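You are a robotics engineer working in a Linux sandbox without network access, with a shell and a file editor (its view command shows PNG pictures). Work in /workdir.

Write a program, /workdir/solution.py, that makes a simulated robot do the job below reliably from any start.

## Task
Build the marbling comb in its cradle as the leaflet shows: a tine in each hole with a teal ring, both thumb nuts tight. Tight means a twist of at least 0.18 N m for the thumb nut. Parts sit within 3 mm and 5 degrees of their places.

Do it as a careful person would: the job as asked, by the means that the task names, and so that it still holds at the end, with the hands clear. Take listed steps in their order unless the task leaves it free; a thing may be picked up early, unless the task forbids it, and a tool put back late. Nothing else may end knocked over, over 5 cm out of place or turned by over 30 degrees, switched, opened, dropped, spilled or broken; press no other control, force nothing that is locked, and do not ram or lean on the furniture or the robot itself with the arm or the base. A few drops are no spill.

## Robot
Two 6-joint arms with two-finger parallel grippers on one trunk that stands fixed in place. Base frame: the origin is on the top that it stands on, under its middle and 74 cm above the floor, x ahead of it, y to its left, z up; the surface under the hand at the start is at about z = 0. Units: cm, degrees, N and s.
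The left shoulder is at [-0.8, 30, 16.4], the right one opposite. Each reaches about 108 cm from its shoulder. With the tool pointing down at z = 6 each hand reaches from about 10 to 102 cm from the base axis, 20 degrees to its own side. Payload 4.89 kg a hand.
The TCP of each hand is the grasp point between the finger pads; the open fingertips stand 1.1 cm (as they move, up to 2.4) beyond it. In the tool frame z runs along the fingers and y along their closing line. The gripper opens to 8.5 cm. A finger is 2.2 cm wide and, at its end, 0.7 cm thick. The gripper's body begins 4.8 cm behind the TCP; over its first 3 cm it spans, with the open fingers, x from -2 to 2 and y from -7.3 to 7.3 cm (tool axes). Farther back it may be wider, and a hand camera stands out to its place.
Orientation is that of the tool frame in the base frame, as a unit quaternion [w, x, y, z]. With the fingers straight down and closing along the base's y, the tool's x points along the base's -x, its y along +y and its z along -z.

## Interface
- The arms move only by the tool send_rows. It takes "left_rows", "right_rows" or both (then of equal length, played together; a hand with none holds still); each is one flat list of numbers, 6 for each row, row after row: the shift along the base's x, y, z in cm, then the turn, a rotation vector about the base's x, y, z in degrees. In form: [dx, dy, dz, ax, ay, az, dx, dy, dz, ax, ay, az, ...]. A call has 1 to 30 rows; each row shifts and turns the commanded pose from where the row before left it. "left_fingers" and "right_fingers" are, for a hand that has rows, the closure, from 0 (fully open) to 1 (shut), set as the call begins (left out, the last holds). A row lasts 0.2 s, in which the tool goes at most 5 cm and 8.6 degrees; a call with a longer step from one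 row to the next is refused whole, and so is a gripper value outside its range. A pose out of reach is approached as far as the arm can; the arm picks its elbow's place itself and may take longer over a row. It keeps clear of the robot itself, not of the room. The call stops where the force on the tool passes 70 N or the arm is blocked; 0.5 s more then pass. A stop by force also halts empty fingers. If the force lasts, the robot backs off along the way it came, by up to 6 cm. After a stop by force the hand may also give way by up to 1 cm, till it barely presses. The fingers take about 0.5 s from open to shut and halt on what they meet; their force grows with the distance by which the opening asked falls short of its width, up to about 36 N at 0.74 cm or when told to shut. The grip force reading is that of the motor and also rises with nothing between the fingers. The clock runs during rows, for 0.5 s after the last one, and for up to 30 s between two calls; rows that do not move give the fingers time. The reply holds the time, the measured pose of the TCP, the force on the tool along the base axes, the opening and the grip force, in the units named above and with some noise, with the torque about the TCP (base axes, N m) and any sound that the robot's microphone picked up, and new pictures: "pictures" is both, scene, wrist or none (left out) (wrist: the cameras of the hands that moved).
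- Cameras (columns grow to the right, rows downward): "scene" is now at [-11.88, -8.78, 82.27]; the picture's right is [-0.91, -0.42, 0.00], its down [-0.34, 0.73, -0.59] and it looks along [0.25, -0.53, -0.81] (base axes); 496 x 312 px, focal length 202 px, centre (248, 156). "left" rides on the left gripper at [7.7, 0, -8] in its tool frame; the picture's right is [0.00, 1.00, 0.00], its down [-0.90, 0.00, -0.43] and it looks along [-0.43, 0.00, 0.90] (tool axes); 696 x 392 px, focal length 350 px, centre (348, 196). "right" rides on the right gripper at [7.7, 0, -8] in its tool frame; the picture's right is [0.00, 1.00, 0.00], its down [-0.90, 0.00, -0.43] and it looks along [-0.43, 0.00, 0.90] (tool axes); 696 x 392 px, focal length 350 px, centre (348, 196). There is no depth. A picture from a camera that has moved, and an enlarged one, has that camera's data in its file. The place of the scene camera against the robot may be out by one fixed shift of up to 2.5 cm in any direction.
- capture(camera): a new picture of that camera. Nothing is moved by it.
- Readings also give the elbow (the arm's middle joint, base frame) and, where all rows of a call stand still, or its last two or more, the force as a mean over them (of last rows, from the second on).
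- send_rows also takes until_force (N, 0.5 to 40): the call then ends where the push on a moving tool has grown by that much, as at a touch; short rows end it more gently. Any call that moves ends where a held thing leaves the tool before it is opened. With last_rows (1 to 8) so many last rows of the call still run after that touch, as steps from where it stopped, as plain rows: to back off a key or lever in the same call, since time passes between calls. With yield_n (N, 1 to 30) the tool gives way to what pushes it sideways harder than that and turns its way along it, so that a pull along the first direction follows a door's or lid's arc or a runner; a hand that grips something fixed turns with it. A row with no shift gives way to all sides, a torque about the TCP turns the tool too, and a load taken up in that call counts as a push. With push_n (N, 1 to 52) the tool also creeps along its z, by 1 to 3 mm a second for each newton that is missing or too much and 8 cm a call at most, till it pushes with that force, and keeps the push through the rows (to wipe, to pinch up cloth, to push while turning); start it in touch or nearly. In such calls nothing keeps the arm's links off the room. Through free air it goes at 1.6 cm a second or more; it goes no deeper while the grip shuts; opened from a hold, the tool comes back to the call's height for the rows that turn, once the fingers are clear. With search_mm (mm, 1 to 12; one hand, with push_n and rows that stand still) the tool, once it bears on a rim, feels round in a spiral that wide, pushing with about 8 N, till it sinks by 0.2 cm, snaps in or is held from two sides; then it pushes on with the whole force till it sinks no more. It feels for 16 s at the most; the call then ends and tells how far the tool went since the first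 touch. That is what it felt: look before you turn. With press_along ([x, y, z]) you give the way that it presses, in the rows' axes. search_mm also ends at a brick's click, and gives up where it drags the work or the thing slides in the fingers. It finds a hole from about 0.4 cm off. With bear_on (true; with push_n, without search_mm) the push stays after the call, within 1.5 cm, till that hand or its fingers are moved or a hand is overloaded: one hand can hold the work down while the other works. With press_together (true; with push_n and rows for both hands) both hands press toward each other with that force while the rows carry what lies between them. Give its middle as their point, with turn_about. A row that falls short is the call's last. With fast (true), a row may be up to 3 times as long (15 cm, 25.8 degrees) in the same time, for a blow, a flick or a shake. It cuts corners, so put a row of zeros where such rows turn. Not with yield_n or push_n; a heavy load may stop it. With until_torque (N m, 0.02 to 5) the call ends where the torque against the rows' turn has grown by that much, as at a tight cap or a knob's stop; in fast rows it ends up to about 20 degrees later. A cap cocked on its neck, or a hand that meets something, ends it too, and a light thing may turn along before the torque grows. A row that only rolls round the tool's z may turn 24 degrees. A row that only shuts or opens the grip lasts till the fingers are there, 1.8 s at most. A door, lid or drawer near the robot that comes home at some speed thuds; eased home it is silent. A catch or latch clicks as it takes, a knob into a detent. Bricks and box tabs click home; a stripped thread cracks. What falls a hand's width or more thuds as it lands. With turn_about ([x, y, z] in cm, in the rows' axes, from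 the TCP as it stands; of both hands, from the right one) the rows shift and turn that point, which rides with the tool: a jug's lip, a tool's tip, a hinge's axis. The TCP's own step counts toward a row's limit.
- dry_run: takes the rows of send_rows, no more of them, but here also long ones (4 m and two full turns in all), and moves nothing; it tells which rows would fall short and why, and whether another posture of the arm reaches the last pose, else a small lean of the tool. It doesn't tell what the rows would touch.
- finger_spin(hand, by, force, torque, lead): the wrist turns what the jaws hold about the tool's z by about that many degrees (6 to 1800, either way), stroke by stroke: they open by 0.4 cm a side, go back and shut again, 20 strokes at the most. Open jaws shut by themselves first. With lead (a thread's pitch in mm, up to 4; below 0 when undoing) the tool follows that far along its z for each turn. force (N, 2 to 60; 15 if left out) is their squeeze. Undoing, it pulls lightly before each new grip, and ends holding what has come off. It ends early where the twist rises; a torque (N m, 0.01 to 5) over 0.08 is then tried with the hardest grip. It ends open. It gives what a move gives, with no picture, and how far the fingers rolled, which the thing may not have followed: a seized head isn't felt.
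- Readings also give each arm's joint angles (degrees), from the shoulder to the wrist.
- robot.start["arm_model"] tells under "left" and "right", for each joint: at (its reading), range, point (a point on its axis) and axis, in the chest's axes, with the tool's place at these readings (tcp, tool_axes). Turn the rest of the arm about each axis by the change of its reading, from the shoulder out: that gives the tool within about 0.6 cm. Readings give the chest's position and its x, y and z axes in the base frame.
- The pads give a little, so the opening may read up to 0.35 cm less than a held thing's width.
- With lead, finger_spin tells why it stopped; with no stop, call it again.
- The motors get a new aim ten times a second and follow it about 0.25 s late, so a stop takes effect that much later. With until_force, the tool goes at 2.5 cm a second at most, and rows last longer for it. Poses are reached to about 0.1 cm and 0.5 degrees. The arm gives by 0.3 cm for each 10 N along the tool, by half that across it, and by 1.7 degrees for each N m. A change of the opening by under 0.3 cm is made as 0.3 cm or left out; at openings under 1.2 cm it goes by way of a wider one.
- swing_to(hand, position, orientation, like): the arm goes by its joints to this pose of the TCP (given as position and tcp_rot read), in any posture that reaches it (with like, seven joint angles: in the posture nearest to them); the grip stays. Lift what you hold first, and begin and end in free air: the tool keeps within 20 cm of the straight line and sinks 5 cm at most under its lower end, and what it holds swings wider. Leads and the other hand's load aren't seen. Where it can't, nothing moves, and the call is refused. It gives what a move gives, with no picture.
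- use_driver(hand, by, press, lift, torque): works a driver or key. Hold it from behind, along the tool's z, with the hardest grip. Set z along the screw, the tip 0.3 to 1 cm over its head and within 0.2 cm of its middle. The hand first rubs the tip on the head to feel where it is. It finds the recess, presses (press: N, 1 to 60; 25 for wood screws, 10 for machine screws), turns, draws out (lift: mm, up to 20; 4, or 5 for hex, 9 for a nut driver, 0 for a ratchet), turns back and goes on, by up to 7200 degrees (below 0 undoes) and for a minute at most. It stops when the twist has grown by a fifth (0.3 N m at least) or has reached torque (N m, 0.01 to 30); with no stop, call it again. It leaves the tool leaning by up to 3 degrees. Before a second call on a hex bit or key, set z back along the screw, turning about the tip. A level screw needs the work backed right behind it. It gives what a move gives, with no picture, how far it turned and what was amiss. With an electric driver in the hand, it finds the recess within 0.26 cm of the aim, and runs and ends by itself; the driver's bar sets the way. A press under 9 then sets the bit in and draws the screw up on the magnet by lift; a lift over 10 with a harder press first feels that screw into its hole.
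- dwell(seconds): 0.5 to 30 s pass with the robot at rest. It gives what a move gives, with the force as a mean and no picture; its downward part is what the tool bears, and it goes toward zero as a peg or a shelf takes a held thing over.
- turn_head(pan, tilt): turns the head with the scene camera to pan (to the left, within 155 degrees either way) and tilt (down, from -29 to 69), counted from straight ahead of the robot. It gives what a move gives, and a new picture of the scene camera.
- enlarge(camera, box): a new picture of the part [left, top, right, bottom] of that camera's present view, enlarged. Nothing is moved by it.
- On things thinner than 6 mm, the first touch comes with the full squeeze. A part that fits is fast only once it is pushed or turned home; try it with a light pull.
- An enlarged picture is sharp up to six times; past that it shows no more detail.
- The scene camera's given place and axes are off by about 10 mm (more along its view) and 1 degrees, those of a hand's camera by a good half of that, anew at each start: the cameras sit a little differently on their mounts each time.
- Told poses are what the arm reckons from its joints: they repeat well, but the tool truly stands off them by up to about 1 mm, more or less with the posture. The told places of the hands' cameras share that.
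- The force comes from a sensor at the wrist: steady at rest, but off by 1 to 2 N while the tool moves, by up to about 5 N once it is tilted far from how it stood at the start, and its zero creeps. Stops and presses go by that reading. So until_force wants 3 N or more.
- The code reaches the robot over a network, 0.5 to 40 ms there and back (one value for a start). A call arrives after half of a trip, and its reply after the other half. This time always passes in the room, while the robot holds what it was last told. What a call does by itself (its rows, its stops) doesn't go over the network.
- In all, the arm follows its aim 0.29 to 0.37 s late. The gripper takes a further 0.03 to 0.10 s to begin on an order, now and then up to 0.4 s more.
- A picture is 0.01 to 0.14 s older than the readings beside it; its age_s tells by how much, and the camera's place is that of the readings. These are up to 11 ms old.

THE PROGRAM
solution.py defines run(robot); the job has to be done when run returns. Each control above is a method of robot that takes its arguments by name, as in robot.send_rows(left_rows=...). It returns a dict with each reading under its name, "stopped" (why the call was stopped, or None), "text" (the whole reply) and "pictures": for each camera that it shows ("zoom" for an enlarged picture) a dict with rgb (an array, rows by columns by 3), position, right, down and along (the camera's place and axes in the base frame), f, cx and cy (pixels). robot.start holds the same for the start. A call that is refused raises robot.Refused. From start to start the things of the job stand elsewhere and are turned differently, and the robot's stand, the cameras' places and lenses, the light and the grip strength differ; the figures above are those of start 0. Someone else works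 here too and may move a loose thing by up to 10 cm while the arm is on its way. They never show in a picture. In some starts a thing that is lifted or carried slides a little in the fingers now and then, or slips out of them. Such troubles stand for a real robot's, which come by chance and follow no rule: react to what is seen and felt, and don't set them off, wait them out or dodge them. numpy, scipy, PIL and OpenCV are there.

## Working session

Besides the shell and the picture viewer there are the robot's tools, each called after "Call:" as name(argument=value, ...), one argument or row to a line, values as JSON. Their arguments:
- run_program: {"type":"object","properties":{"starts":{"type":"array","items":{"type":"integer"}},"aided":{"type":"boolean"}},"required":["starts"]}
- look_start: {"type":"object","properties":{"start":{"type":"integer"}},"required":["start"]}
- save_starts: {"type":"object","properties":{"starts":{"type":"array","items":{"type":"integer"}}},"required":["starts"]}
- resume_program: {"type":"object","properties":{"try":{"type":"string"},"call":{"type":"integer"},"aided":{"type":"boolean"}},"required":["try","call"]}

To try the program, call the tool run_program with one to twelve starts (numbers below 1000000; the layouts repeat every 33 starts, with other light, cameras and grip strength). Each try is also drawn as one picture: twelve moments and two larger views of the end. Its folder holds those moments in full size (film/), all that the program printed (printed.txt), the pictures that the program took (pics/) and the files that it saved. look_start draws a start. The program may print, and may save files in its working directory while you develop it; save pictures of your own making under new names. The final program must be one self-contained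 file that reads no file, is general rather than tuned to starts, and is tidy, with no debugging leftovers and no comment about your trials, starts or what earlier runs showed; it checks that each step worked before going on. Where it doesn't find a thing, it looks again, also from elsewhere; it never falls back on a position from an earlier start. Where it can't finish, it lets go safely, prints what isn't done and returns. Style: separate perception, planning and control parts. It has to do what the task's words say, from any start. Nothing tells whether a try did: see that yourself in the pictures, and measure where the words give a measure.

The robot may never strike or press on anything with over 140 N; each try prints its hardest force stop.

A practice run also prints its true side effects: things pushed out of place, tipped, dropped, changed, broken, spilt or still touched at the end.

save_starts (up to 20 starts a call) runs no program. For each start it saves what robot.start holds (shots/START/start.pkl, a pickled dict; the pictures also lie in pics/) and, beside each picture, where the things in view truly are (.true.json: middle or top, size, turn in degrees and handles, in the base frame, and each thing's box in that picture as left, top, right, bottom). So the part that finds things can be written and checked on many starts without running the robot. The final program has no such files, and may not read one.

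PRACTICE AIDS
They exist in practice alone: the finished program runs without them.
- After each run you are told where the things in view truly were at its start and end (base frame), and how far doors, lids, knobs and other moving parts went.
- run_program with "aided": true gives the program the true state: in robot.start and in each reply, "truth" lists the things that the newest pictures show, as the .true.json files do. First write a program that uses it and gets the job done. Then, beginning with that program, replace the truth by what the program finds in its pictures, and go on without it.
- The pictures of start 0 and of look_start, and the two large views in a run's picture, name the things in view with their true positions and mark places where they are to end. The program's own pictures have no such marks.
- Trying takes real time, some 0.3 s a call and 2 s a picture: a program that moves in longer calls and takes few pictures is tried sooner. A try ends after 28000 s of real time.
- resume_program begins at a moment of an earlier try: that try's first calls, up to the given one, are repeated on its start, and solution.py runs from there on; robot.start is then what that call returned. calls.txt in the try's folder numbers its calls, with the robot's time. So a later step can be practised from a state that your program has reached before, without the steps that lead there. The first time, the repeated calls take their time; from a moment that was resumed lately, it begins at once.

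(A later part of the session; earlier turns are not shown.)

```bash
cd /workdir/dev; cat parts/46_checks.py parts/47_locate.py
```

```text
def ringed_holes(view, spine):
    """The holes that have a teal ring, or None if the picture does not tell for every hole."""
    rings = np.array([carry(spine.pose, circle(0.52, SPINE_TOP, x, y, 12)) for x, y in HOLES])
    seen = view.sees(rings)
    teal = (view.sample(view.paint("teal"), view.project(rings)) * seen).sum(1) / np.maximum(seen.sum(1), 1)
    if (seen.mean(1) < 0.5).any() or (np.abs(teal - 0.3) < 0.1).any():
        return None
    return [hole for hole, share in zip(HOLES, teal) if share > 0.3]


def shows_tine(view, pose, boxes):
    """Whether a tine's bare metal head shows where that pose puts it; None if the place is out of sight."""
    inside = np.concatenate([circle(0.3, z, count=8) for z in (SHANK + 0.3, TINE_TOP)])
    if view.sees(carry(pose, inside), boxes).mean() < 0.7:
        return None
    head = fit([view], TINE, pose, 0.25, np.array([0.12, 0.12, 0.1, 0.5, 0.5, 1e-3]), boxes, shift(), TINE.solids[:1])
    pixels = view.project(carry(head.pose, inside))
    grey, light = view.sample(view.paint("grey"), pixels).mean(), view.sample(view.light, pixels).mean()
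    print("   tine?", round(head.shown, 2), round(grey, 2), round(light, 2))
    return grey > 0.6 and head.shown + min(abs(light), 0.3) > 0.6


def fit_held(view, kind, tool, held):
    """Where a held part sits in the fingers: about as before, or else slid and swivelled between the pads."""
    across = unit(held[1, :3] * [1, 1, 0])
    pivot = frame(np.stack([np.cross(across, UP), across, UP], 1), carry(inverse(held), [PADS])[0])

    def attempt(slip, error, freedom):
        found = fit([view], kind, tool @ held @ pivot @ slip @ inverse(pivot), error, freedom, pivot=pivot)
        if kind in (TINE, BAR):  # one stretch of them looks like another, but for the tine's tip and the bar's holes
            x, y, z = np.abs(found.traces[0].points.T)
            landmark = found.traces[0].agrees(found.pose)[z < 0.4 if kind is TINE else (x > 9.5) & (y < 1)]
            found.shown *= 0.7 + 0.3 * landmark.sum() / max(len(landmark), 1)
        return found

    for aslant in {TINE: (0, 3, -3), NUT: (0,)}.get(kind, ()):
        snug = attempt(turn(x=aslant), 0.25, AS_GRIPPED)
        change = step_between(tool @ held @ pivot @ turn(x=aslant), snug.pose @ pivot)
        if snug.shown > 0.8 and norm(change[:3]) < 0.3 and norm(change[3:]) < 3.5:
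            return snug
    best = attempt(np.eye(4), 0.8 if kind.period else 0.3, SLID)
    if best.shown < 0.8:
        x, z, swivel = grid((-0.5, 0, 0.5), (-0.4, 0.2) if kind.period else (0,), (-16, -10, -4, 4, 10, 16))
        fits = [best] + [attempt(slip, 0.4, SLID) for slip in shift(x, 0, z) @ turn(y=swivel)]
        best = max(fits, key=lambda f: (f.shown + 0.08 * (f is fits[0])) * min(f.in_view, fits[0].in_view))
    return best

def leads(view, kind, things):
    """Rough poses, each with its score, at which a picture may show a thing: on the table or on top of another."""
    boxes = [box for thing in things for box in thing.boxes()]
    found = Painting(view, kind, boxes).proposals(8)
    for box in [box for box in boxes if 2 < box.half[0] * box.half[1] < 100 and tilt_of(box.pose) < 10]:
        z = box.pose[2, 3] + box.half[2]
        found += Painting(view, kind, boxes, z).proposals(
            2, lambda seeds: box.distance(seeds * [1, 1, 0] + z * UP) < (kind.size if kind.period else 1.0))
    return [(pose, score) for pose, score in found if not in_conflict(kind, pose, view, things)]


def match_tine(views, close_ups, guess, spread, boxes):
    """Fits a loose tine.  Its shank mirrors the room and has no steady outline, so the paints have to vouch for it."""
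    paintings = [Painting(view, TINE, boxes, origin(guess @ inverse(LYING))[2]) for view in views]
    pose = match_paints(paintings, guess, spread)
    head, shank, *clutter = np.mean([list(painting.shares(pose @ inverse(LYING))) for painting in paintings], 0)
    edges = fit(close_ups, TINE, pose, 0.25, spread * [0.4, 0.4, 0.4, 0, 0, 0] + 1e-3, boxes, solids=TINE.solids[:1])
    print("   tine shown", np.round([head, shank, *clutter, edges.shown], 2))
    return replace(edges, pose=edges.pose if edges.shown > 0.7 else pose, shown=min(head, shank) - 0.4 * sum(clutter))


def slide(views, close_ups, kind, guess, boxes):
    """Fits a loose thing that may only have slid and turned on what it lies on."""
    if kind is TINE:
        return match_tine(views, close_ups, guess, np.array([0.6, 0.6, 0, 0, 0, 7]), boxes)
    return fit(close_ups, kind, guess, 0.6, ON_TABLE, boxes)


def refit(view, kind, pose, boxes):
    """A loose thing's pose, if the picture shows it about where that pose puts it."""
    found = slide([view], [view], kind, pose, boxes)
    print("   refit", kind.name, round(found.shown, 2), round(found.in_view, 2), step_between(pose, found.pose).round(2))
    return found.pose if found.shown >= (0.35 if kind is TINE else 0.7) and found.in_view >= 0.25 else None


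def tumble(views, close_ups, kind, guess, boxes):
    """Fits of a thing that may lie in any way near the guess."""
    if kind is TINE:
        return [match_tine(views, close_ups, guess, np.array([0.6, 0.6, 0.7, 9, 9, 9]), boxes)]
    paintings = [Painting(view, kind, boxes, guess[2, 3]) for view in views]
    pose = match_paints(paintings, guess, np.array([0.6, 0.6, 0.7, 4, 4, 4]) * np.repeat([1, kind.period > 0], 3))
    starts = pose @ shift(z=kind.marks[0].points[0, 2] - 0.3) @ kind.tumbles @ shift(*-kind.middle(np.eye(4)))
    return [fit(close_ups, kind, start, min(kind.size / 3, 1.3), ANY_WAY * [1, 1, 1, 3, 3, 3], boxes) for start in starts]


def laid_down(kind, pose, tilt):
    """The nearest pose with that tilt in which the thing lies on the table."""
    heading = turn(z=np.degrees(np.arctan2(pose[1, 2], pose[0, 2])))
    spin = yaw_of(inverse(heading @ turn(y=tilt_of(pose))) @ pose) if kind.period else 0.0
    turned = heading @ turn(y=tilt) @ turn(z=spin)
    pose = shift(*kind.middle(pose) - kind.middle(turned)) @ turned
    return shift(z=-kind.lowest(pose)) @ pose


def locate(views, close_ups, kind, guess, boxes):
    """A thing's pose near the guess, if these pictures from several sides agree on one.

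    It is taken to lie flat on the table, unless another pose fits far better, or a little and has a prop.
    """
    def merit(found):
        agreeing = np.concatenate([t.agrees(found.pose) for t in found.traces] + [[0]]).mean() * (kind.period > 0)
        return (found.shown + 0.3 * agreeing) * min(found.in_view / 0.5, 1) * (kind.lowest(found.pose) > -0.5)

    free = max(tumble(views, close_ups, kind, guess, boxes), key=merit)
    twins = free.pose @ kind.boxes[0].pose @ turn(x=[0, 180] if kind.period else [0]) @ inverse(kind.boxes[0].pose)
    laid = max((slide(views, close_ups, kind, laid_down(kind, pose, tilt), boxes)
                for pose, tilt in product(twins, kind.tilts)), key=merit)
    centres, radii = kind.rods.moved(free.pose).spheres()
    propped = min((box.distance(centres) - radii).min() for box in boxes) < 0.3 and (
        abs(tilt_of(free.pose) - tilt_of(laid.pose)) > 5 or kind.lowest(free.pose) > 0.4)
    best = free if merit(free) > merit(laid) + (0.02 if propped else 0.2) else laid
    print("   laid", round(merit(free), 2), round(tilt_of(free.pose)), round(merit(laid), 2), round(tilt_of(laid.pose)), propped, round(best.shown, 2), round(best.in_view, 2))
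    if best.shown < kind.chance or best.in_view < 0.4:
        return None
    return shift(z=max(0.0, -kind.lowest(best.pose))) @ best.pose
```

```bash
cd /workdir/dev; cat parts/50_planning.py
```

```text
# =============================================================================
# Planning
# =============================================================================

# Room is told in four figures: what the robot's own limits leave, the gap from the arm to the things,
# the gap from the held part to the things, and the height of hand and part over the travel floor.
CLOSE = np.array([0.0, 0.12, -np.inf, -np.inf])
TRAVEL = np.array([1.5, 2.0, 2.0, 0.0])
AMPLE = 6.0  # more room than this is not told apart
LOW_FLOOR, HIGH_FLOOR = 7.0, 29.0  # over the job's loose things, and over whatever else may stand about
SWING = np.array([1.0, 1.0, 0.7, 0.5, 0.45, 0.25])  # about how far the hand goes for a degree of each joint
TUCKED = np.array([[0, -15, 100, 85, 90, 0], [0, -40, 110, 70, 90, 0]], float)
CORNER_LEANS, CORNER_BITE = np.array([24.0, 34, 44]), 0.52  # and how far under a lying head's middle the pads reach
HOVER = 2.0  # a held part is aimed from this far over its seat
STAND_OFF = 9.0  # the empty hand comes and goes along its own axis, and looks from this far back
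STOP_OVER_COST = 8.0
LANDINGS = flat(0, np.array([-0.3, 0.3]), np.array([5, -5]))  # how far off a part may come to lie on the table
MIDDLE = np.array([34.0, 0.0, 0.0])  # where both arms reach with ease
STEP = 7.5  # a nut is turned by whole numbers of this angle
STROKES = (30, 37.5, FACE, 2 * FACE, 3 * FACE, 4 * FACE)  # whole faces keep the pads flat on the nut


@dataclass
class Rig:
    """An arm as it is to move: its opening, its hold on a part, and that part's pose in the tool frame."""

    side: str
    opening: float
    hold: Hold = None
    held: np.ndarray = None

    @property
    def kind(self):
        return self.hold.kind


@dataclass
class Move:
    """One carry: which hand takes the part, how (the tool's pose in the part's frame), and where to."""

    cost: float
    side: str
    hold: Hold
    grip: np.ndarray
    seat: Seat


@dataclass
class Stroke:
    """How a nut is turned: which hand, its pose from the nut's foot at the stroke's start, and how far it turns."""

    cost: float
    side: str
    grip: np.ndarray
    arc: float


@cache
def grips(hold, to_carry=True):
    """The tool's poses, in a part's frame, that make this hold, and what each costs.

    A round part is carried to its seat only so that the camera sees past it, the bar rather so that
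    the camera sees one of its holes.  A tine can also be held by the very corner of the pads, which
    leaves the fingers clear of the table as it lies.
    """
    kind = hold.kind
    leans = [lean for lean in hold.leans if lean > -15 or kind.period or not (hold.usual and to_carry)]
    lean, offset, yaw = grid(leans, hold.offsets, (0,) if hold.usual else (0, 180))
    slant, low_corner = np.radians(np.abs(lean)), np.interp(np.abs(lean), [0, 20, 45], [1.1, 0.6, 0.3])
    tips = shift(np.sign(lean) * (1.1 * np.cos(slant) - low_corner), 0, hold.lowest + 1.1 * np.sin(slant))
    poses = inverse(hold.lie) @ flat(offset, 0, yaw) @ tips @ tool_axes(0, lean)
    costs = (lean / np.where((lean < 0) & hold.usual, 16, 25)) ** 2 + 0.3 * np.abs(offset)
    if kind is TINE and hold.usual:
        slant = np.radians(90 - LYING_TILT - CORNER_LEANS)
        tips = shift(1.1 - CORNER_BITE / 2 / np.sin(slant), 0, CORNER_BITE / 2 / np.cos(slant))
        poses = np.concatenate([poses, shift(z=HEAD) @ tool_axes(0, CORNER_LEANS) @ tips])
        costs = np.concatenate([costs, 2 + ((CORNER_LEANS - 34) / 20) ** 2])
    poses = poses @ shift(z=-finger_reach(hold.width))
    if kind is BAR and hold.usual:
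        _, y, z = carry(inverse(poses @ CAMERA), [(STUD_X + 0.5, 0, BAR_TOP)])[:, 0].T
        costs += 2.5 * (-y > 0.53 * z)
    centres, radii = hand_shape(hold.opening)[4:].moved(poses).spheres()
    clear = np.min([box.distance(centres) - radii for box in kind.boxes], (0, 2)) > 0.2
    return poses[clear], costs[clear]


def turns(kind):
    """The turns about its upright that leave a part as it is."""
    return turn(z=np.arange(0, 360, kind.period or 15))


def swing(start, end):
    return norm((end - start) * SWING)


class Planner:
    """Chooses postures and routes from what is known of the robot and the table."""

    def __init__(self, body, world):
        self.body, self.world, self.rest, self.known = body, world, {}, {}
        self.failed = []  # parts, and moves that did not work out with them

    def idle(self, side):
        """The posture of the other arm while this one works."""
        return self.rest.get(OTHER[side], self.body.joints(OTHER[side]))

    def room(self, rig, joints, idle=None):
        """The four figures of room for each posture; idle is the other arm's posture, if not the present one."""
        joints = np.asarray(joints, float)
        room = np.full(joints.shape[:-1] + (4,), -np.inf)
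        arm, other = ARMS[rig.side], OTHER[rig.side]
        able = arm.slack(np.nan_to_num(joints)) > -1
        if not able.any():
            return room
        joints, idle = joints[able], self.body.joints(other) if idle is None else idle
        tool, links = arm.pose(joints), arm.links(joints)
        idle_tool, idle_opening = ARMS[other].pose(idle), self.body.opening(other)
        hand = hand_keep_out(rig.opening).moved(tool)
        beside = HEAD_COLUMN + ARMS[other].links(idle)
        rest_of_robot = beside + hand_keep_out(idle_opening).moved(idle_tool)
        limits = [arm.slack(joints), (hand + links[arm.WRIST]).gaps(links[arm.ROOT]).min(-1) - KEEP_OUT,
                  (hand + links[arm.MOVING]).gaps(rest_of_robot).min(-1) - KEEP_OUT]
        hand = hand_shape(rig.opening).moved(tool)
        limits.append(10 * (self.gap(links[arm.SHOULDERS]) - 0.15))
        arm_gap = np.minimum(self.gap(hand), self.gap(links[arm.OUTER]) - 0.8)
        load_gap, height = np.full(len(joints), AMPLE), self.height(hand)
        if rig.hold:
            load = rig.kind.rods.moved(tool @ np.broadcast_to(rig.held, able.shape + (4, 4))[able])
            robot = links[arm.ROOT] + beside + hand_shape(idle_opening).moved(idle_tool)
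            limits.append(2 * (load.gaps(robot).min(-1) - 0.3))
            load_gap, height = self.gap(load), np.minimum(height, self.height(load))
        room[able] = np.stack([np.min(limits, 0), arm_gap, load_gap, height], -1)
        return room

    def gap(self, rods):
        """The least gap from the rods to the table and the things on it."""
        centres, radii = rods.spheres()
        gaps = np.minimum(centres[..., 2] - radii, AMPLE)
        for thing in self.world.things:
            near = norm(centres - thing.middle()) < radii + 1.3 * thing.kind.size + AMPLE
            points, sizes = centres[near], np.broadcast_to(radii, near.shape)[near]
            if len(points):
                gaps[near] = np.min([gaps[near]] + [box.distance(points) - sizes for box in thing.boxes()], 0)
        return gaps.min(-1)

    def height(self, rods):
        """How far the rods stay over the travel floor, which is low only round the job's things."""
        ends, radii = np.concatenate([rods.a, rods.b], -2), np.tile(rods.radius, 2)
        away = np.full(ends.shape[:-1], np.inf)
        for thing in self.world.things if self.rest else ():
            if thing.kind is not LEAFLET:
                away = np.minimum(away, norm((ends - thing.middle())[..., :2]) - thing.kind.size)
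        return (ends[..., 2] - radii - np.interp(away, [16, 30], [LOW_FLOOR, HIGH_FLOOR])).min(-1)

    # ---- routes ----

    def route(self, rig, goal):
        """Postures that lead from the present one to the goal in straight legs of the joints, or None."""
        arm = ARMS[rig.side]
        ends = np.stack([self.body.joints(rig.side), goal])
        ends_room = np.maximum(self.room(rig, ends), -20)

        def passable(joints):
            easing = ends_room - 0.1 + 0.12 * swing(joints[:, None], ends)[..., None]
            return (self.room(rig, joints) >= np.minimum(easing.min(1), TRAVEL)).all(-1)

        def leg_is_free(start, end):
            return passable(np.linspace(start, end, int(swing(start, end) / 1.5) + 3)[1:-1]).all()

        if leg_is_free(*ends):
            return [goal]
        line = arm.pose(np.linspace(*ends, 5))
        outward = unit((origin(line) - arm.foot) * [1, 1, 0])
        stops = [arm.joints(shift(*(out * outward + up * UP).T) @ line)
                 for out, up in ((0, 4), (0, 10), (0, 22), (7, 4), (12, 12), (-10, 10), (-20, 22))]
        headings = np.concatenate([ends[:, 0], np.arange(ends[:, 0].min() - 30, ends[:, 0].max() + 31, 30)])
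        heading, posture, roll = grid(headings, range(len(TUCKED)), ends[:, 5])
        stops.append(TUCKED[posture] + np.outer(heading, np.eye(6)[0]) + np.outer(roll, np.eye(6)[5]))
        stops = np.concatenate(stops)
        stops = np.concatenate([ends, stops[(self.room(rig, stops) >= TRAVEL).all(-1)]])
        lengths, checked = swing(stops[:, None], stops) + 8, set()
        lengths[0, 1] = 0
        for _ in range(250):
            before, way = dijkstra(lengths, indices=0, return_predecessors=True)[1], [1]
            if before[1] < 0:
                break
            while way[0]:
                way.insert(0, before[way[0]])
            for leg in zip(way, way[1:]):
                if leg not in checked and not leg_is_free(*stops[list(leg)]):
                    lengths[leg] = 0
                    break
                checked.add(leg)
            else:
                return list(stops[way[1:]])
        return None

    def choose_rests(self):
        """For each arm, the folded posture in which it is least in the other one's way."""
        places = np.concatenate([carry(self.world.all(CRADLE)[0].pose, dots([-10, -5, 0, 5, 10], [0], 12))]
                                + [[thing.middle() + 6 * UP] for thing in self.world.things if thing.kind.holds])
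        place, yaw, lean = grid(range(len(places)), np.arange(0, 360, 45), (0, 25))
        chosen = {}
        for side, arm in ARMS.items():
            working = ARMS[OTHER[side]]
            joints = working.joints(shift(*places[place].T) @ tool_axes(yaw, lean))
            joints = joints[working.slack(np.nan_to_num(joints)) > 0]
            busy = working.links(joints)[arm.MOVING] + hand_keep_out(4).moved(working.pose(joints))
            rests = TUCKED[0] + np.outer(np.arange(-165, 166, 15), np.eye(6)[0])
            rests = rests[(self.room(Rig(side, FULL_OPENING), rests, TUCKED[0] - [90, 0, 0, 0, 0, 0]) >= TRAVEL).all(-1)]
            gaps = [np.minimum(busy.gaps(arm.links(rest) + hand_keep_out(4).moved(arm.pose(rest))).min(-1), 6).sum()
                    for rest in rests]
            chosen[side] = rests[np.argmax(np.array(gaps) / max(len(joints), 1) - 0.0005 * np.abs(rests[:, 0]))]
        self.rest = chosen

    def sweep(self, side):
        """The headings between which the arm's shoulder can turn from its rest without meeting a thing."""
        arm, headings = ARMS[side], np.arange(-180.0, 181, 2)
        links = arm.links(TUCKED[0] + np.outer(headings, np.eye(6)[0]))
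        barred, rest = headings[self.gap(links[arm.SHOULDERS]) < 0.3], self.rest[side][0]
        return barred[barred < rest].max(initial=-180) - 3, barred[barred > rest].min(initial=180) + 3

    # ---- viewpoints ----

    def viewpoints(self, sides, points, weights, distance, unlike=()):
        """Hands and postures whose camera sees the most of the weighted points, the best first.

        Postures in which the camera stands or is turned as in one of the unlike views count less.
        """
        aims, left = [], weights.copy()
        while len(aims) < 10 and left.max() > 0.05 * weights.max():
            aims.append(points[left.argmax()])
            left[norm(points - aims[-1]) < 0.3 * distance] = 0
        aims.append(np.average(points, axis=0, weights=weights))
        aim, yaw, slope = grid(range(len(aims)), np.arange(0, 360, 30), (0, 18, 36))
        axes = (tool_axes(yaw, slope - 25.5) @ CAMERA)[:, :3, :3]
        tools = frame(axes, np.array(aims)[aim] - distance * axes[:, :, 2]) @ inverse(CAMERA)
        screens, choices = [box for thing in self.world.things for box in thing.boxes()
                            if thing.kind is LEAFLET or box.distance(points).min() > 0.1], []
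        for side in sides:
            arm, other, idle = ARMS[side], ARMS[OTHER[side]], self.idle(side)
            rig, joints = Rig(side, self.body.opening(side)), arm.joints(tools)
            low, high = self.sweep(side) if self.rest else (-180, 180)
            fine = ((self.room(rig, joints, idle) >= TRAVEL + [0.5, 0.5, 0, 0]).all(-1)
                    & (joints[:, 0] > low) & (joints[:, 0] < high))
            joints, poses = joints[fine], tools[fine]
            in_tool = carry(inverse(poses), points)
            x, y, z = np.moveaxis(carry(inverse(CAMERA), in_tool), -1, 0)
            seen = (np.abs(x) < 0.88 * z) & (np.abs(y) < 0.48 * z) & (norm(vec(x, y, z)) < 1.5 * distance)
            for box in finger_boxes(rig.opening):
                seen &= ~box.blocks(origin(CAMERA), in_tool)
            worth = 1 / (1 + swing(self.body.joints(side), joints) / 400)
            for view in unlike:
                change = step_between(view.told, poses @ CAMERA)
                worth = worth * np.clip(norm(change[:, 3:]) / 110, 0.05, 1) * np.clip(norm(change[:, :3]) / distance * 2, 0.2, 1)
            in_the_way = HEAD_COLUMN + other.links(idle, arm.VISIBLE) + hand_shape(4)[8:].moved(other.pose(idle))
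            for k in np.argsort(-(seen @ weights) * worth)[:50]:
                links = in_the_way + arm.links(joints[k], arm.VISIBLE)[arm.ROOT]
                clear = ~hidden(origin(poses[k] @ CAMERA), points[seen[k]], screens, links)
                choices.append((weights[seen[k]] @ clear * worth[k], side, joints[k]))
        return [choice[1:] for choice in sorted(choices, key=lambda choice: -choice[0]) if choice[0] > 0]

    # ---- carries ----

    def strain(self, side, hold, tools, held, rise, stand_off=STAND_OFF):
        """What it costs to work at each pose of the tool; infinite where it cannot be done.

        The empty hand needs its stand-off behind the pose, the loaded one a rise above it.
        """
        arm, idle, (low, high) = ARMS[side], self.idle(side), self.sweep(side)
        joints = arm.joints(np.stack([tools, tools @ shift(z=-stand_off), shift(z=rise) @ tools]))
        with np.errstate(invalid="ignore"):
            fine = ((swing(joints[:1], joints) < 45) & (joints[..., 0] > low) & (joints[..., 0] < high)).all(0)
        room = np.full(tools.shape[:-2] + (4,), np.inf)
        for stage, loaded in zip(joints, (False, False, True)):
            load = (hold, np.broadcast_to(held, tools.shape)[fine]) if loaded else ()
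            room[fine] = np.minimum(room[fine], self.room(Rig(side, hold.opening, *load), stage[fine], idle))
            fine &= (room >= CLOSE).all(-1)
        cost = 6 * np.clip(1 - room[..., 0] / 3.2, 0, 1) ** 2 + 2 * np.clip(1 - room[..., 1] / 0.6, 0, 1) ** 2
        return np.where(fine, cost, np.inf)

    def ways(self, side, hold, pose, rise):
        """What it costs to hold a part at that pose, for each of the hold's grips and the part's turns."""
        key = (side, hold, rise, np.array([pose] + [thing.pose for thing in self.world.things]).tobytes())
            tools = grips(hold)[0][:, None]
            self.known[key] = self.strain(side, hold, pose @ turns(hold.kind) @ tools, inverse(tools), rise)

    def takes(self, part, side, hold):
        with self.world.supposing(without=[part]):
            return self.ways(side, hold, part.pose, lift_for(part)) + grips(hold)[1][:, None]

    def can_take(self, part):
        return any(np.isfinite(self.takes(part, side, part.kind.holds[0])).any() for side in SIDES)

    def in_reach(self, point):
        """Whether a hand gets to the table at that point with its fingers about upright, so with reach to spare."""
        tools = shift(*point[:2], 3) @ tool_axes(*grid(np.arange(0, 360, 15), (0, 25)))
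        for side, arm in ARMS.items():
            joints, (low, high) = np.nan_to_num(arm.joints(tools)), self.sweep(side)
            if ((arm.slack(joints) > 0) & (joints[:, 0] > low) & (joints[:, 0] < high)).any():
                return True
        return False

    def moves(self, part, seat, holds=None):
        """The carries that take the part straight to the seat, the best first; by the usual hold if none is given."""
        moves = []
        for side, hold in product(SIDES, holds or part.kind.holds[:1]):
            takes, tools = self.takes(part, side, hold), turns(part.kind) @ grips(hold)[0][:, None]
            if not np.isfinite(takes).any():
                continue
            with self.world.supposing(without=[part]):
                puts = np.min([self.ways(side, hold, shift(z=fall) @ seat.pose, seat.depth + HOVER) + fall / 2
                               for fall in seat.falls], 0)
            reach = swing(self.body.joints(side), ARMS[side].joints(part.pose @ tools))
            totals = takes + np.nan_to_num(reach) / 250 + puts.min(1)[:, None]
            for failed in [move for tried, move in self.failed if tried is part and (move.side, move.hold) == (side, hold)]:
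                totals += 1.5 * (norm(step_between(failed.grip, tools)[..., 3:]) < 25)
            moves += [Move(totals[g, t], side, hold, tools[g, t], seat) for g, t in np.argwhere(np.isfinite(totals))]
        return sorted(moves, key=lambda move: move.cost)

    def cost(self, part, seat):
        return min([move.cost for move in self.moves(part, seat)[:1]], default=np.inf)

    def table_seats(self, part, near, lies=None):
        """Places on the table, near that point, where the part can be left: at rest, or in one of these lies."""
        kind, bare = part.kind, self.world.bare
        middles = bare[(bare[:, :2] % 2 == 0).all(1)]
        place, heading = grid(range(len(middles)), kind.headings(15 if kind.period else 30))
        lies = [kind.rest] if lies is None else lies
        poses, rods = flat(*middles[place, :2].T, heading), kind.rods.moved(lies[0])
        patch = dots(*(np.arange(axis.min() - 1.5, axis.max() + 1.6) for axis in np.concatenate([rods.a, rods.b]).T[:2]), 0)
        poses = poses[np.isin(np.round(carry(poses, patch)) @ [1000, 1, 0], bare @ [1000, 1, 0]).mean(1) > 0.95]
        centres, radii = rods.moved(poses).spheres()
        gaps = np.min([(box.distance(centres) - radii).min(-1) for box in self.world.boxes(but=[part])], 0)
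        variety = np.random.default_rng(0).exponential(12, len(poses))
        ranks = norm((origin(poses) - near)[:, :2]) + 8 * np.clip(3.5 - gaps, 0, None) + variety
        poses = poses[[k for k in np.argsort(ranks) if gaps[k] > 1.3][:70]]
        return [Seat(None, pose @ lie, falls=(0.0, 0.2, 0.45)) for pose, lie in zip(poses, cycle(lies))]

    def stop_overs(self, part, seats, built=(), holds=None):
        """Carries to places from which the part can go on to each of the seats, once those parts are built in."""
        kind, found, ahead = part.kind, [], origin(seats[0].pose)
        stops = [seat for holder in self.world.all(HOLDER) if kind is TINE and not holds
                 for seat in holder_seats(holder) if not self.world.occupant(seat)]
        for count, stop in enumerate(stops + self.table_seats(part, ahead + 20 * unit(MIDDLE - ahead))):
            if moves := self.moves(part, stop, holds)[:2]:
                landings = [stop.local] if stop.base else stop.local @ inverse(kind.rest) @ LANDINGS @ kind.rest
                with self.world.supposing(without=[part]), self.world.supposing_built(built):
                    onward = max(self.cost(Thing(kind, local, stop.base), seat) for seat in seats for local in landings)
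                    onward += 0 if self.in_reach(kind.middle(stop.pose)) else STOP_OVER_COST
                found += [replace(move, cost=move.cost + onward) for move in moves if np.isfinite(onward)]
            if found and min(move.cost for move in found) < 3 + 4 * (kind is TINE) + 0.2 * count:
                break
        return sorted(found, key=lambda move: move.cost)

    def rescues(self, part, seats, built=()):
        """Carries that lay a fallen part where it can be taken as usual, or else turn it halfway up."""
        holds = part.kind.holds[1:]
        if part.base is not None:
            return []
        moves = self.stop_overs(part, seats, built, holds)
        if not moves and len(part.kind.halfway):
            moves = [move for stop in self.table_seats(part, MIDDLE, part.kind.halfway)
                     for move in self.moves(part, stop, holds)[:2]]
        return sorted(moves, key=lambda move: move.cost)

    def options(self, part, seat, patience):
        """Carries that bring the part on toward the seat: straight ones up to that cost, stop-overs, the rest."""
        straight = self.moves(part, seat)
        yield from [move for move in straight if move.cost < patience][:10]
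        yield from self.stop_overs(part, [seat])[:8]
        yield from [move for move in straight if move.cost >= patience][:10]
        yield from self.rescues(part, [seat])[:10]

    def pairs(self, parts, seats):
        """Which part is to go to which seat, as part and seat; the easiest first."""
        with self.world.supposing(without=[part for part in parts if part.kind is TINE]):
            costs = np.array([[min(self.cost(part, seat), 3 * STOP_OVER_COST) for seat in seats] for part in parts])
        pairs = [(parts[p], seats[s]) for p, s in zip(*linear_sum_assignment(costs))]
        return sorted(pairs, key=lambda pair: (min(self.cost(*pair), 3 * STOP_OVER_COST), not self.can_take(pair[0])))

    def puts(self, rig, seat):
        """How the held part can be turned in the seat, and from what height it is let go; the best first."""
        turned, fall = grid(range(len(turns(rig.kind))), seat.falls)
        turned = turns(rig.kind)[turned]
        tools = shift(z=fall) @ seat.pose @ turned @ inverse(rig.held)
        costs = (self.strain(rig.side, rig.hold, tools, rig.held, seat.depth + HOVER) + fall
                 + np.nan_to_num(swing(self.body.joints(rig.side), ARMS[rig.side].joints(tools))) / 250)
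        return [(turned[k], fall[k]) for k in np.argsort(costs) if np.isfinite(costs[k])]

    def strokes(self, seat):
        """Ways to turn a nut clockwise on that stud, the best first."""
        (holds, costs), strokes = grips(NUT.holds[0], to_carry=False), []
        down = shift(*origin(seat.pose) + (NUT_DOWN - seat.local[2, 3]) * UP)
        axes = turn(z=-np.arange(0, 360, STEP)) @ holds[:, None]
        for side in SIDES:
            with self.world.supposing(without=[self.world.occupant(seat)]):
                turning, coming = (self.strain(side, NUT.holds[0], down @ axes, inverse(holds[:, None]), NUT_CATCH, back)
                                   for back in (0.0, STAND_OFF))
            joints = ARMS[side].joints(down @ axes)
            smooth = np.nan_to_num(swing(joints, np.roll(joints, 1, 1)), nan=99) < 15
            worst = turning
            for count, arc in enumerate(np.arange(STEP, STROKES[-1] + 1, STEP), 1):
                worst = np.maximum(worst, np.roll(np.where(smooth, turning, np.inf), -count, 1))
                totals = (np.maximum(worst, np.roll(coming, -(count // 2), 1)) + 0.3 * costs[:, None]
                          + 300 / arc + 2 * (arc < FACE))
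                strokes += [Stroke(totals[g, t], side, axes[g, t], arc) for g, t in enumerate(totals.argmin(1))
                            if arc in STROKES and np.isfinite(totals[g, t])]
        return sorted(strokes, key=lambda stroke: stroke.cost)


def lift_for(part):
    """How far a part has to be raised to be clear of where it sits."""
    return max(LOW_FLOOR + 0.5 - part.pose[2, 3], 3.0 if part.base is None else SHANK + 1.5 if part.kind is TINE else 4.0)
```

```bash
cd /workdir/dev; cat parts/60_control.py; sed -n 1,200p parts/70_job.py
```

```text
# =============================================================================
# Control
# =============================================================================

ROW_SHIFT, ROW_TURN, CALL_ROWS = 4.6, 8.0, 30


class Body:
    """The robot: its latest readings, its cameras, and the moves that it is given."""

    def __init__(self, robot):
        self.robot, self.state = robot, dict(robot.start)
        self.mounts = {side: np.zeros(6) for side in SIDES}  # how far each camera sits off its told place

    def call(self, control, **arguments):
        try:
            reply = getattr(self.robot, control)(**arguments)
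        except self.robot.Refused as refusal:
            raise Failure(f"{control} was refused: {refusal}") from refusal
        self.state.update(reply)
        return reply

    # ---- readings ----

    def pose(self, side):
        axes = Rotation.from_quat(np.roll(self.state[side + "_tcp_rot"], -1)).as_matrix()
        return frame(axes, self.state[side + "_position"])

    def joints(self, side):
        return np.delete(np.array(self.state[side + "_joint angles"], float), 2)

    def opening(self, side):
        return self.state[side + "_opening"]

    def holds(self, side, hold):
        return (abs(self.opening(side) - hold.width + 0.05) < min(0.35, 0.6 * hold.width)
                and self.state[side + "_grip_force"] > 6)

    def wrench(self, side):
        """Force on the tool, and torque about the TCP."""
        return np.array(self.state[side + "_ft_force"], float), np.array(self.state[side + "_ft_torque"], float)

    # ---- cameras ----

    def view(self, side, picture, whole=None):
        arm, other = ARMS[side], OTHER[side]
        links = (HEAD_COLUMN + arm.links(self.joints(side), arm.VISIBLE)[arm.ROOT]
                 + ARMS[other].links(self.joints(other), arm.VISIBLE)
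                 + hand_shape(self.opening(other)).moved(self.pose(other)))
        fingers = [box.moved(self.pose(side)) for box in finger_boxes(self.opening(side))]
        picture = dict(picture, position=origin(self.pose(side) @ CAMERA))  # so that pictures and moves agree
        return View(side, picture, self.mounts[side], fingers, links, whole)

    def look(self, side):
        return self.view(side, self.call("capture", camera=side)["pictures"][side])

    def magnify(self, side, whole, points):
        """An enlarged picture of the part of the whole view that holds the points."""
        pixels = np.clip(whole.project(points), 0, whole.size)
        size = whole.size * np.clip((np.ptp(pixels, axis=0) / whole.size).max() + 0.03, 0.25, 1)
        corner = np.clip((pixels.min(0) + pixels.max(0) - size) / 2, 0, whole.size - size)
        box = [int(value) for value in (*corner, *(corner + size))]
        return self.view(side, self.call("enlarge", camera=side, box=box)["pictures"]["zoom"], whole)

    # ---- moves ----

    def rows(self, side, poses, start=None):
        return step_between(np.concatenate([[self.pose(side) if start is None else start], poses[:-1]]), poses)

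    def follow(self, side, poses, opening=None, start=None, **options):
        """Takes the tool through the poses, one for each row; tells whether it was stopped.

        The rows lead on from where the tool is, or from the start that it was last sent to.
        """
        rows = self.rows(side, np.asarray(poses), start)
        if opening is not None:
            options[side + "_fingers"] = float(np.clip(1 - opening / FULL_OPENING, 0, 1))
        for first in range(0, len(rows), CALL_ROWS):
            options[side + "_rows"] = rows[first:first + CALL_ROWS].ravel().tolist()
            stopped = self.call("send_rows", **options)["stopped"]
            if stopped and "left the tool" in stopped and not opening:
                raise Dropped(f"the part slipped from the {side} hand")
            if stopped:
                return True
        return False

    def set_fingers(self, side, opening):
        self.follow(side, [self.pose(side)], opening)

    def glide(self, side, goal, pace=1.0, **options):
        """A straight move at that share of the top speed; tells whether it was stopped."""
        start = self.pose(side)
        return self.follow(side, between(start, goal, eased(effort(step_between(start, goal)) / pace)), **options)

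    def settle(self, side, goal, within=0.04):
        """Takes out what is left between the tool and the goal."""
        for _ in range(3):
            left = step_between(self.pose(side), goal)
            if norm(left[:3]) < within and norm(left[3:]) < 6 * within:
                return
            self.glide(side, goal, 0.5)
        if norm(left[:3]) > 0.5 or norm(left[3:]) > 2:
            raise Failure(f"the {side} hand falls short of its aim")

    def lower(self, side, goal, entry, touch):
        """Goes straight down to the goal or a touch, creeping at the end and at that height over it.

        Gives how far the tool stays short.
        """
        heights = [self.pose(side)[2, 3] - goal[2, 3]]
        while heights[-1] > 0:
            creep = heights[-1] < 0.5 or -0.5 < heights[-1] - entry < 0.6
            heights.append(max(0.0, heights[-1] - (0.1 if creep else 0.3)))
        self.follow(side, shift(z=heights[1:] or [0.0]) @ goal, until_force=touch)
        return self.pose(side)[2, 3] - goal[2, 3]

    def route_poses(self, side, route):
        arm, poses = ARMS[side], []
        for start, end in zip([self.joints(side)] + route, route):
            fine = np.linspace(start, end, 100)
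            along = arm.pose(fine)
            spent = np.concatenate([[0], np.cumsum(effort(step_between(along[:-1], along[1:])) + 1e-6)])
            shares = np.interp(eased(spent[-1]) * spent[-1], spent, np.linspace(0, 1, len(fine)))
            poses.append(arm.pose(start + shares[:, None] * (end - start)))
        return np.concatenate(poses)

    def travel(self, side, route, opening=None):
        poses = self.route_poses(side, route)
        if self.follow(side, np.concatenate([poses, poses[-1:]]), opening):
            raise Failure(f"the {side} arm was stopped on its way")
        if swing(self.joints(side), route[-1]) > 8:
            raise Failure(f"the {side} arm did not arrive")

    def can_follow(self, side, route, then=()):
        """Asks the robot whether it could go along the route, and from there straight through further poses."""
        poses = self.route_poses(side, route)
        picks = np.linspace(len(poses) - 1, 0, min(len(poses), CALL_ROWS - len(then)))[::-1]
        poses = np.array([*poses[np.round(picks).astype(int)], *then])
        try:
            return "every row is in reach" in self.call("dry_run", **{side + "_rows": self.rows(side, poses).ravel().tolist()})["text"]
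        except Failure:
            return False


class Crank:
    """A hand at a nut, that turns about the nut's axis and follows its thread; angles grow clockwise."""

    def __init__(self, body, stroke, nut, centre):
        self.body, self.side, self.grip, self.arc = body, stroke.side, stroke.grip, stroke.arc
        self.nut, self.centre, self.angle, self.shut = nut, centre, stroke.arc / 2, False
        self.idle = np.polynomial.Polynomial([0.0])

    def tool(self, angle):
        return shift(*self.centre, self.nut.pose[2, 3]) @ turn(z=-angle) @ self.grip

    def turn_to(self, angle):
        start, pace = self.angle, 0.6 if self.shut else 1.0
        angles = start + (angle - start) * eased(abs(angle - start) / ROW_TURN / pace)
        sinking = np.minimum(PITCH * (angles - start) / 360, self.nut.local[2, 3] - NUT_DOWN) * self.shut
        if self.body.follow(self.side, shift(z=-sinking) @ self.tool(angles), start=self.tool(start)):
            raise Failure("the hand was stopped as it turned about the nut")
        self.angle, self.nut.local = angle, shift(z=-sinking[-1]) @ self.nut.local

    def take_hold(self, angle=0.0):
        self.let_go()
        self.turn_to(angle)
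        self.body.settle(self.side, self.tool(angle), 0.12)
        self.body.set_fingers(self.side, 0)
        self.shut = True
        if not self.body.holds(self.side, NUT.holds[0]):
            raise Failure("the fingers missed the nut")

    def let_go(self):
        if self.shut:
            self.body.set_fingers(self.side, NUT.holds[0].opening)
            self.shut = False

    def twist(self):
        """The torque about the nut's axis that the wrist feels."""
        force, torque = self.body.wrench(self.side)
        lever = (origin(self.body.pose(self.side)) - vec(*self.centre, 0)) / 100
        return torque[2] + np.cross(lever, force)[2] - self.idle(self.angle)

    def steps(self, angle, size):
        """Turns to the angle in steps, and yields the twist at rest after each."""
        for angle in np.linspace(self.angle, angle, round(abs(angle - self.angle) / size) + 1)[1:]:
            self.turn_to(angle)
            yield self.twist()

    def tare(self, arc):
        """Learns what the wrist's sensor reads along that arc with the fingers open."""
        self.let_go()
        self.turn_to(0)
        readings = [(self.angle, twist) for end in (arc, 0) for twist in self.steps(end, STEP)]
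        self.idle = np.polynomial.Polynomial.fit(*np.transpose(readings), 2)
        print("   idle", np.round(readings, 2)[:, 1])


def effort(steps):
    """How many rows each step takes at the top speed."""
    return np.maximum(norm(steps[..., :3]) / ROW_SHIFT, norm(steps[..., 3:]) / ROW_TURN)


def eased(rows):
    """How far along a move of that many full rows each row ends, if it starts and stops gently."""
    for count in range(1, int(rows) + 6):
        order = np.arange(count)
        sizes = np.minimum(1, np.minimum(0.5 * (order + 1), 0.3 * (count - order)))
        if sizes.sum() >= rows:
            break
    return np.cumsum(sizes) / sizes.sum()


# =============================================================================
# Job
# =============================================================================

TABLE = dots(np.arange(-8, 81, 4), np.arange(-108, 109, 4), 0)  # where things are looked for
PROBES = 0.16 * np.array([(0, 0), (1, 0), (-1, 0), (0, 1), (0, -1), (2, 0), (-2, 0), (1, 1), (-1, -1), (1, -1), (-1, 1),
                          (3, 0), (-3, 0)])  # where a part is offered, in turn: along the pads and across them
RUN_DOWN = NUT_DOWN + 0.4 * PITCH  # so far a nut turns freely
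WANTED_TWIST, LEAST_TWIST = 0.35, 0.22  # a nut is turned up to the one; the other has to do if the fingers slip
HOLDING_TWIST = 0.15  # so much a tight nut bears when it is tried the other way


class Mover:
    """Brings the arms to postures, one at a time, by planned routes that the robot has confirmed."""

    def __init__(self, body, planner):
        self.body, self.planner = body, planner

    def go(self, rig, joints, then=()):
        """Tells whether there was a way to the posture, and on through the further poses."""
        route = self.planner.route(rig, joints)
        if route is None or not self.body.can_follow(rig.side, route, then):
            print("   no way", route is None, self.body.state["text"][:250] if route is not None else joints.round())
            return False
        self.body.travel(rig.side, route)
        return True

    def empty(self, side):
        return Rig(side, self.body.opening(side))

    def park(self, side):
        rest = self.planner.rest.get(side)
        return rest is None or swing(self.body.joints(side), rest) < 3 or self.go(self.empty(side), rest)

    def prepare(self, side, opening=None):
        """Gets the other arm out of this one's way, and sets this one's fingers."""
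        if not (self.park(OTHER[side]) or self.park(side) and self.park(OTHER[side])):
            raise Failure(f"the {OTHER[side]} arm finds no way to its rest")
        if opening and abs(self.body.opening(side) - opening) > 0.3:
            self.body.set_fingers(side, opening)

    def look_at(self, points, distance, weights=None, sides=SIDES, unlike=()):
        weights = np.ones(len(points)) if weights is None else weights
        for farther in (1.0, 1.35, 1.8):
            for side, joints in self.planner.viewpoints(sides, points, weights, farther * distance, unlike)[:12]:
                self.prepare(side)
                if self.go(self.empty(side), joints):
                    return self.body.look(side)
        raise Failure("no camera can be brought to the place")


class Scout:
    """Finds the things and keeps the world true to the pictures."""

    def __init__(self, body, world, mover):
        self.body, self.world, self.mover = body, world, mover
        self.examined = None  # the thing that a search has just found

    def likely_places(self):
        """Weights for the table's points: high before the hands, low far from them."""
        middle = np.mean([self.body.robot.start[side + "_position"] for side in SIDES], 0) * [0, 1, 0] + [28, 0, 0]
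        weights = np.exp(-norm((TABLE - middle) / [32, 48, 1]) ** 4) + 0.02 * np.exp(-norm(TABLE - middle) / 60)
        return weights * np.all([norm(TABLE - arm.foot) > 9 for arm in ARMS.values()], 0)

    def survey(self):
        """Looks about till every part is found; then finds the cameras' mounts from closer looks."""
        stock, weights, followed = Stock(), self.likely_places(), []
        views = [self.body.look(side) for side in SIDES]
        for _ in range(16):
            for view in views:
                stock.add(view)
                self.world.things = stock.things()
                weights[view.sees(TABLE, self.world.boxes()) & (norm(TABLE - origin(view.pose)) < 75)] *= 0.15
            if len(self.world.things) == sum(WANTED.values()):
                break
            for box in self.world.boxes():
                weights[box.distance(TABLE) < 1] = 0
            hints = [hint for hint in stock.hints() if all(norm(hint[0] - done) > 3 for done in followed)]
            if hints and len(stock.views) > 3 + 2 * len(followed):
                followed.append(hints[0][0])
                views = [self.mover.look_at(hints[0], 42)]
            else:
                views = [self.mover.look_at(TABLE, 50, weights)]
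        else:
            raise Failure("not all parts were found")
        stock.calibrate(self.body.mounts)
        self.mover.planner.choose_rests()
        for side in sorted(SIDES, key=lambda side: side != views[-1].side):
            self.calibrate(stock, side)
        self.world.bare = stock.bare_table()
        for holder in self.world.all(HOLDER):
            self.world.things += [Thing(TINE, seat.local, holder) for seat in holder_seats(holder)]

    def calibrate(self, stock, side):
        things = [thing for thing in self.world.things if thing.kind.period == 180]
        points = [carry(thing.pose, oblong(*2 * thing.kind.boxes[0].half[:2], 2)) for thing in things]
        weights = np.repeat([3.0 if thing.kind is SPINE else 1.0 for thing in things], 4)
        views = []
        while len(views) < 5:
            views.append(self.mover.look_at(np.concatenate(points), 30, weights, [side], views))
            stock.add(views[-1])
            self.world.things = stock.things()
            doubt = stock.calibrate(self.body.mounts)[side]
            print("   mount", side, self.body.mounts[side].round(2), round(doubt, 3))
            if len(views) > 1 and doubt < 0.05:
                return

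    def others(self, thing):
        return self.world.boxes(but=[thing])

    def confirm(self, thing, view):
        """Fits a thing that stands loose anew, and fails if it is no longer about there."""
        before, found = thing.pose, refit(view, thing.kind, thing.pose, self.others(thing))
        if found is None and thing is self.examined:
            return
        if found is None:
            self.world.lose(thing, thing.middle())
        else:
            thing.put(found)
        if found is None or not same_place(thing.kind, before, found, 1.0):
            raise Moved(f"the {thing.kind.name} is not where it was")

    def as_seen(self, views, seat, guess, boxes=()):
        """The seat's pose by these pictures of its base, which takes out their camera's own small errors."""
        if seat.base is None:
            return guess
        base = fit(views, seat.base.kind, guess @ inverse(seat.local), 0.3, NEARLY_KNOWN,
                   self.others(seat.base) + list(boxes), seat.local @ shift(z=seat.depth))
        print("   base", round(base.shown, 2), round(base.in_view, 2), step_between(guess, base.pose @ seat.local).round(2))
        return base.pose @ seat.local if base.shown > 0.5 else guess

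    def sits(self, part, view):
        """Whether the picture shows the part where the world has it."""
        pose = self.as_seen([view], Seat(part.base, part.local), part.pose)
        if part.base is None:
            found = refit(view, part.kind, pose, self.others(part))
            print("   lies", found is not None and step_between(pose, found).round(2))
            part.put(pose if found is None else found)
            return found is not None
        if part.kind is TINE:
            return shows_tine(view, pose, self.others(part))
        found = fit([view], part.kind, pose, 0.5, ANY_WAY * (1 if part.kind.period else 0.2), self.others(part))
        ends = [(x * part.kind.size * 0.8, 0, 0) for x in (-1, 1)] if part.kind.period else [(0, 0, 0.7)]
        off = carry(found.pose, ends) - carry(pose, ends)
        print("   seated", round(found.shown, 2), round(found.in_view, 2), step_between(pose, found.pose).round(2), off.round(2).ravel())
        return found.shown > 0.55 and norm(off).max() < 0.75 and np.abs(off[:, 2]).max() < 0.4

    def inspect(self, parts):
        """Those of the parts that do not show in their seats, from any of three sides."""
        points, views = np.concatenate([carry(part.pose, part.kind.solids[0].corners) for part in parts]), []
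        while parts and len(views) < 3:
            views.append(self.mover.look_at(points, 26, unlike=views))
            parts = [part for part in parts if not self.sits(part, views[-1])]
        return parts

    def read_rings(self, spine):
        points, views = carry(spine.pose, vec(*np.transpose(HOLES), SPINE_TOP)), []
        while len(views) < 4:
            views.append(self.mover.look_at(points, 24, unlike=views))
            found = fit(views[-1:], SPINE, spine.pose, 0.4, NEARLY_KNOWN, self.others(spine))
            if holes := ringed_holes(views[-1], Thing(SPINE, found.pose)):
                return holes
        raise Failure("the rings could not be read")

    def find(self, part, seats, near):
        """Finds a part whose place is in doubt: near that point, in one of the seats or else lying about."""
        self.world.lose(part, near)
        for supposed in [Thing(part.kind, seat.local, seat.base) for seat in seats
                         if seat.base and norm((origin(seat.pose) - near)[:2]) < 6]:
            points = carry(supposed.pose, part.kind.solids[0].corners)
            with self.world.supposing(added=[supposed]):
                sits = self.sits(supposed, self.mover.look_at(points, 24))
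            if sits:
                self.world.place(part, supposed.base, supposed.local)
                break
        self.search()

    def search(self):
        """Finds the lost things again."""
        for thing, near in list(self.world.lost.items()):
            with self.world.supposing(without=[other for other in self.world.things if other.base is thing]):
                pose = self.hunt(thing.kind, near)
            self.world.place(thing, None, pose)
            self.examined = thing

    def hunt(self, kind, near):
        """Looks round that point and then farther off; the weaker a lead, the later it is followed."""
        cells, boxes = near * [1, 1, 0] + dots(*[np.arange(-45, 46, 2.5)] * 2, 0.6), self.world.boxes()
        cells = cells[np.min([box.distance(cells) for box in boxes] + [norm(cells - arm.foot) - 7 for arm in ARMS.values()], 0) > 0.3]
        weights, views, pool, refuted = np.exp(-norm((cells - near)[:, :2]) / 9), [], [], []
        for least in np.linspace(0.72, 0.35, 20):
            views = views[-1:] + [self.mover.look_at(cells, 30 + kind.size, weights, unlike=views[-1:])]
            weights[views[-1].sees(cells, boxes) & (norm(cells - origin(views[-1].pose)) < 48 + kind.size)] *= 0.2
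            pool += [(score - norm(kind.middle(guess) - near) / 200, guess)
                     for guess, score in leads(views[-1], kind, self.world.things)]
            for score, guess in sorted(pool, key=lambda lead: -lead[0]):
                if score > least and all(norm(kind.middle(guess) - place) > 2 for place in refuted):
                    print("   lead", kind.middle(guess).round(1), round(score, 2))
                    if (pose := self.examine(kind, guess)) is not None:
                        return pose
```

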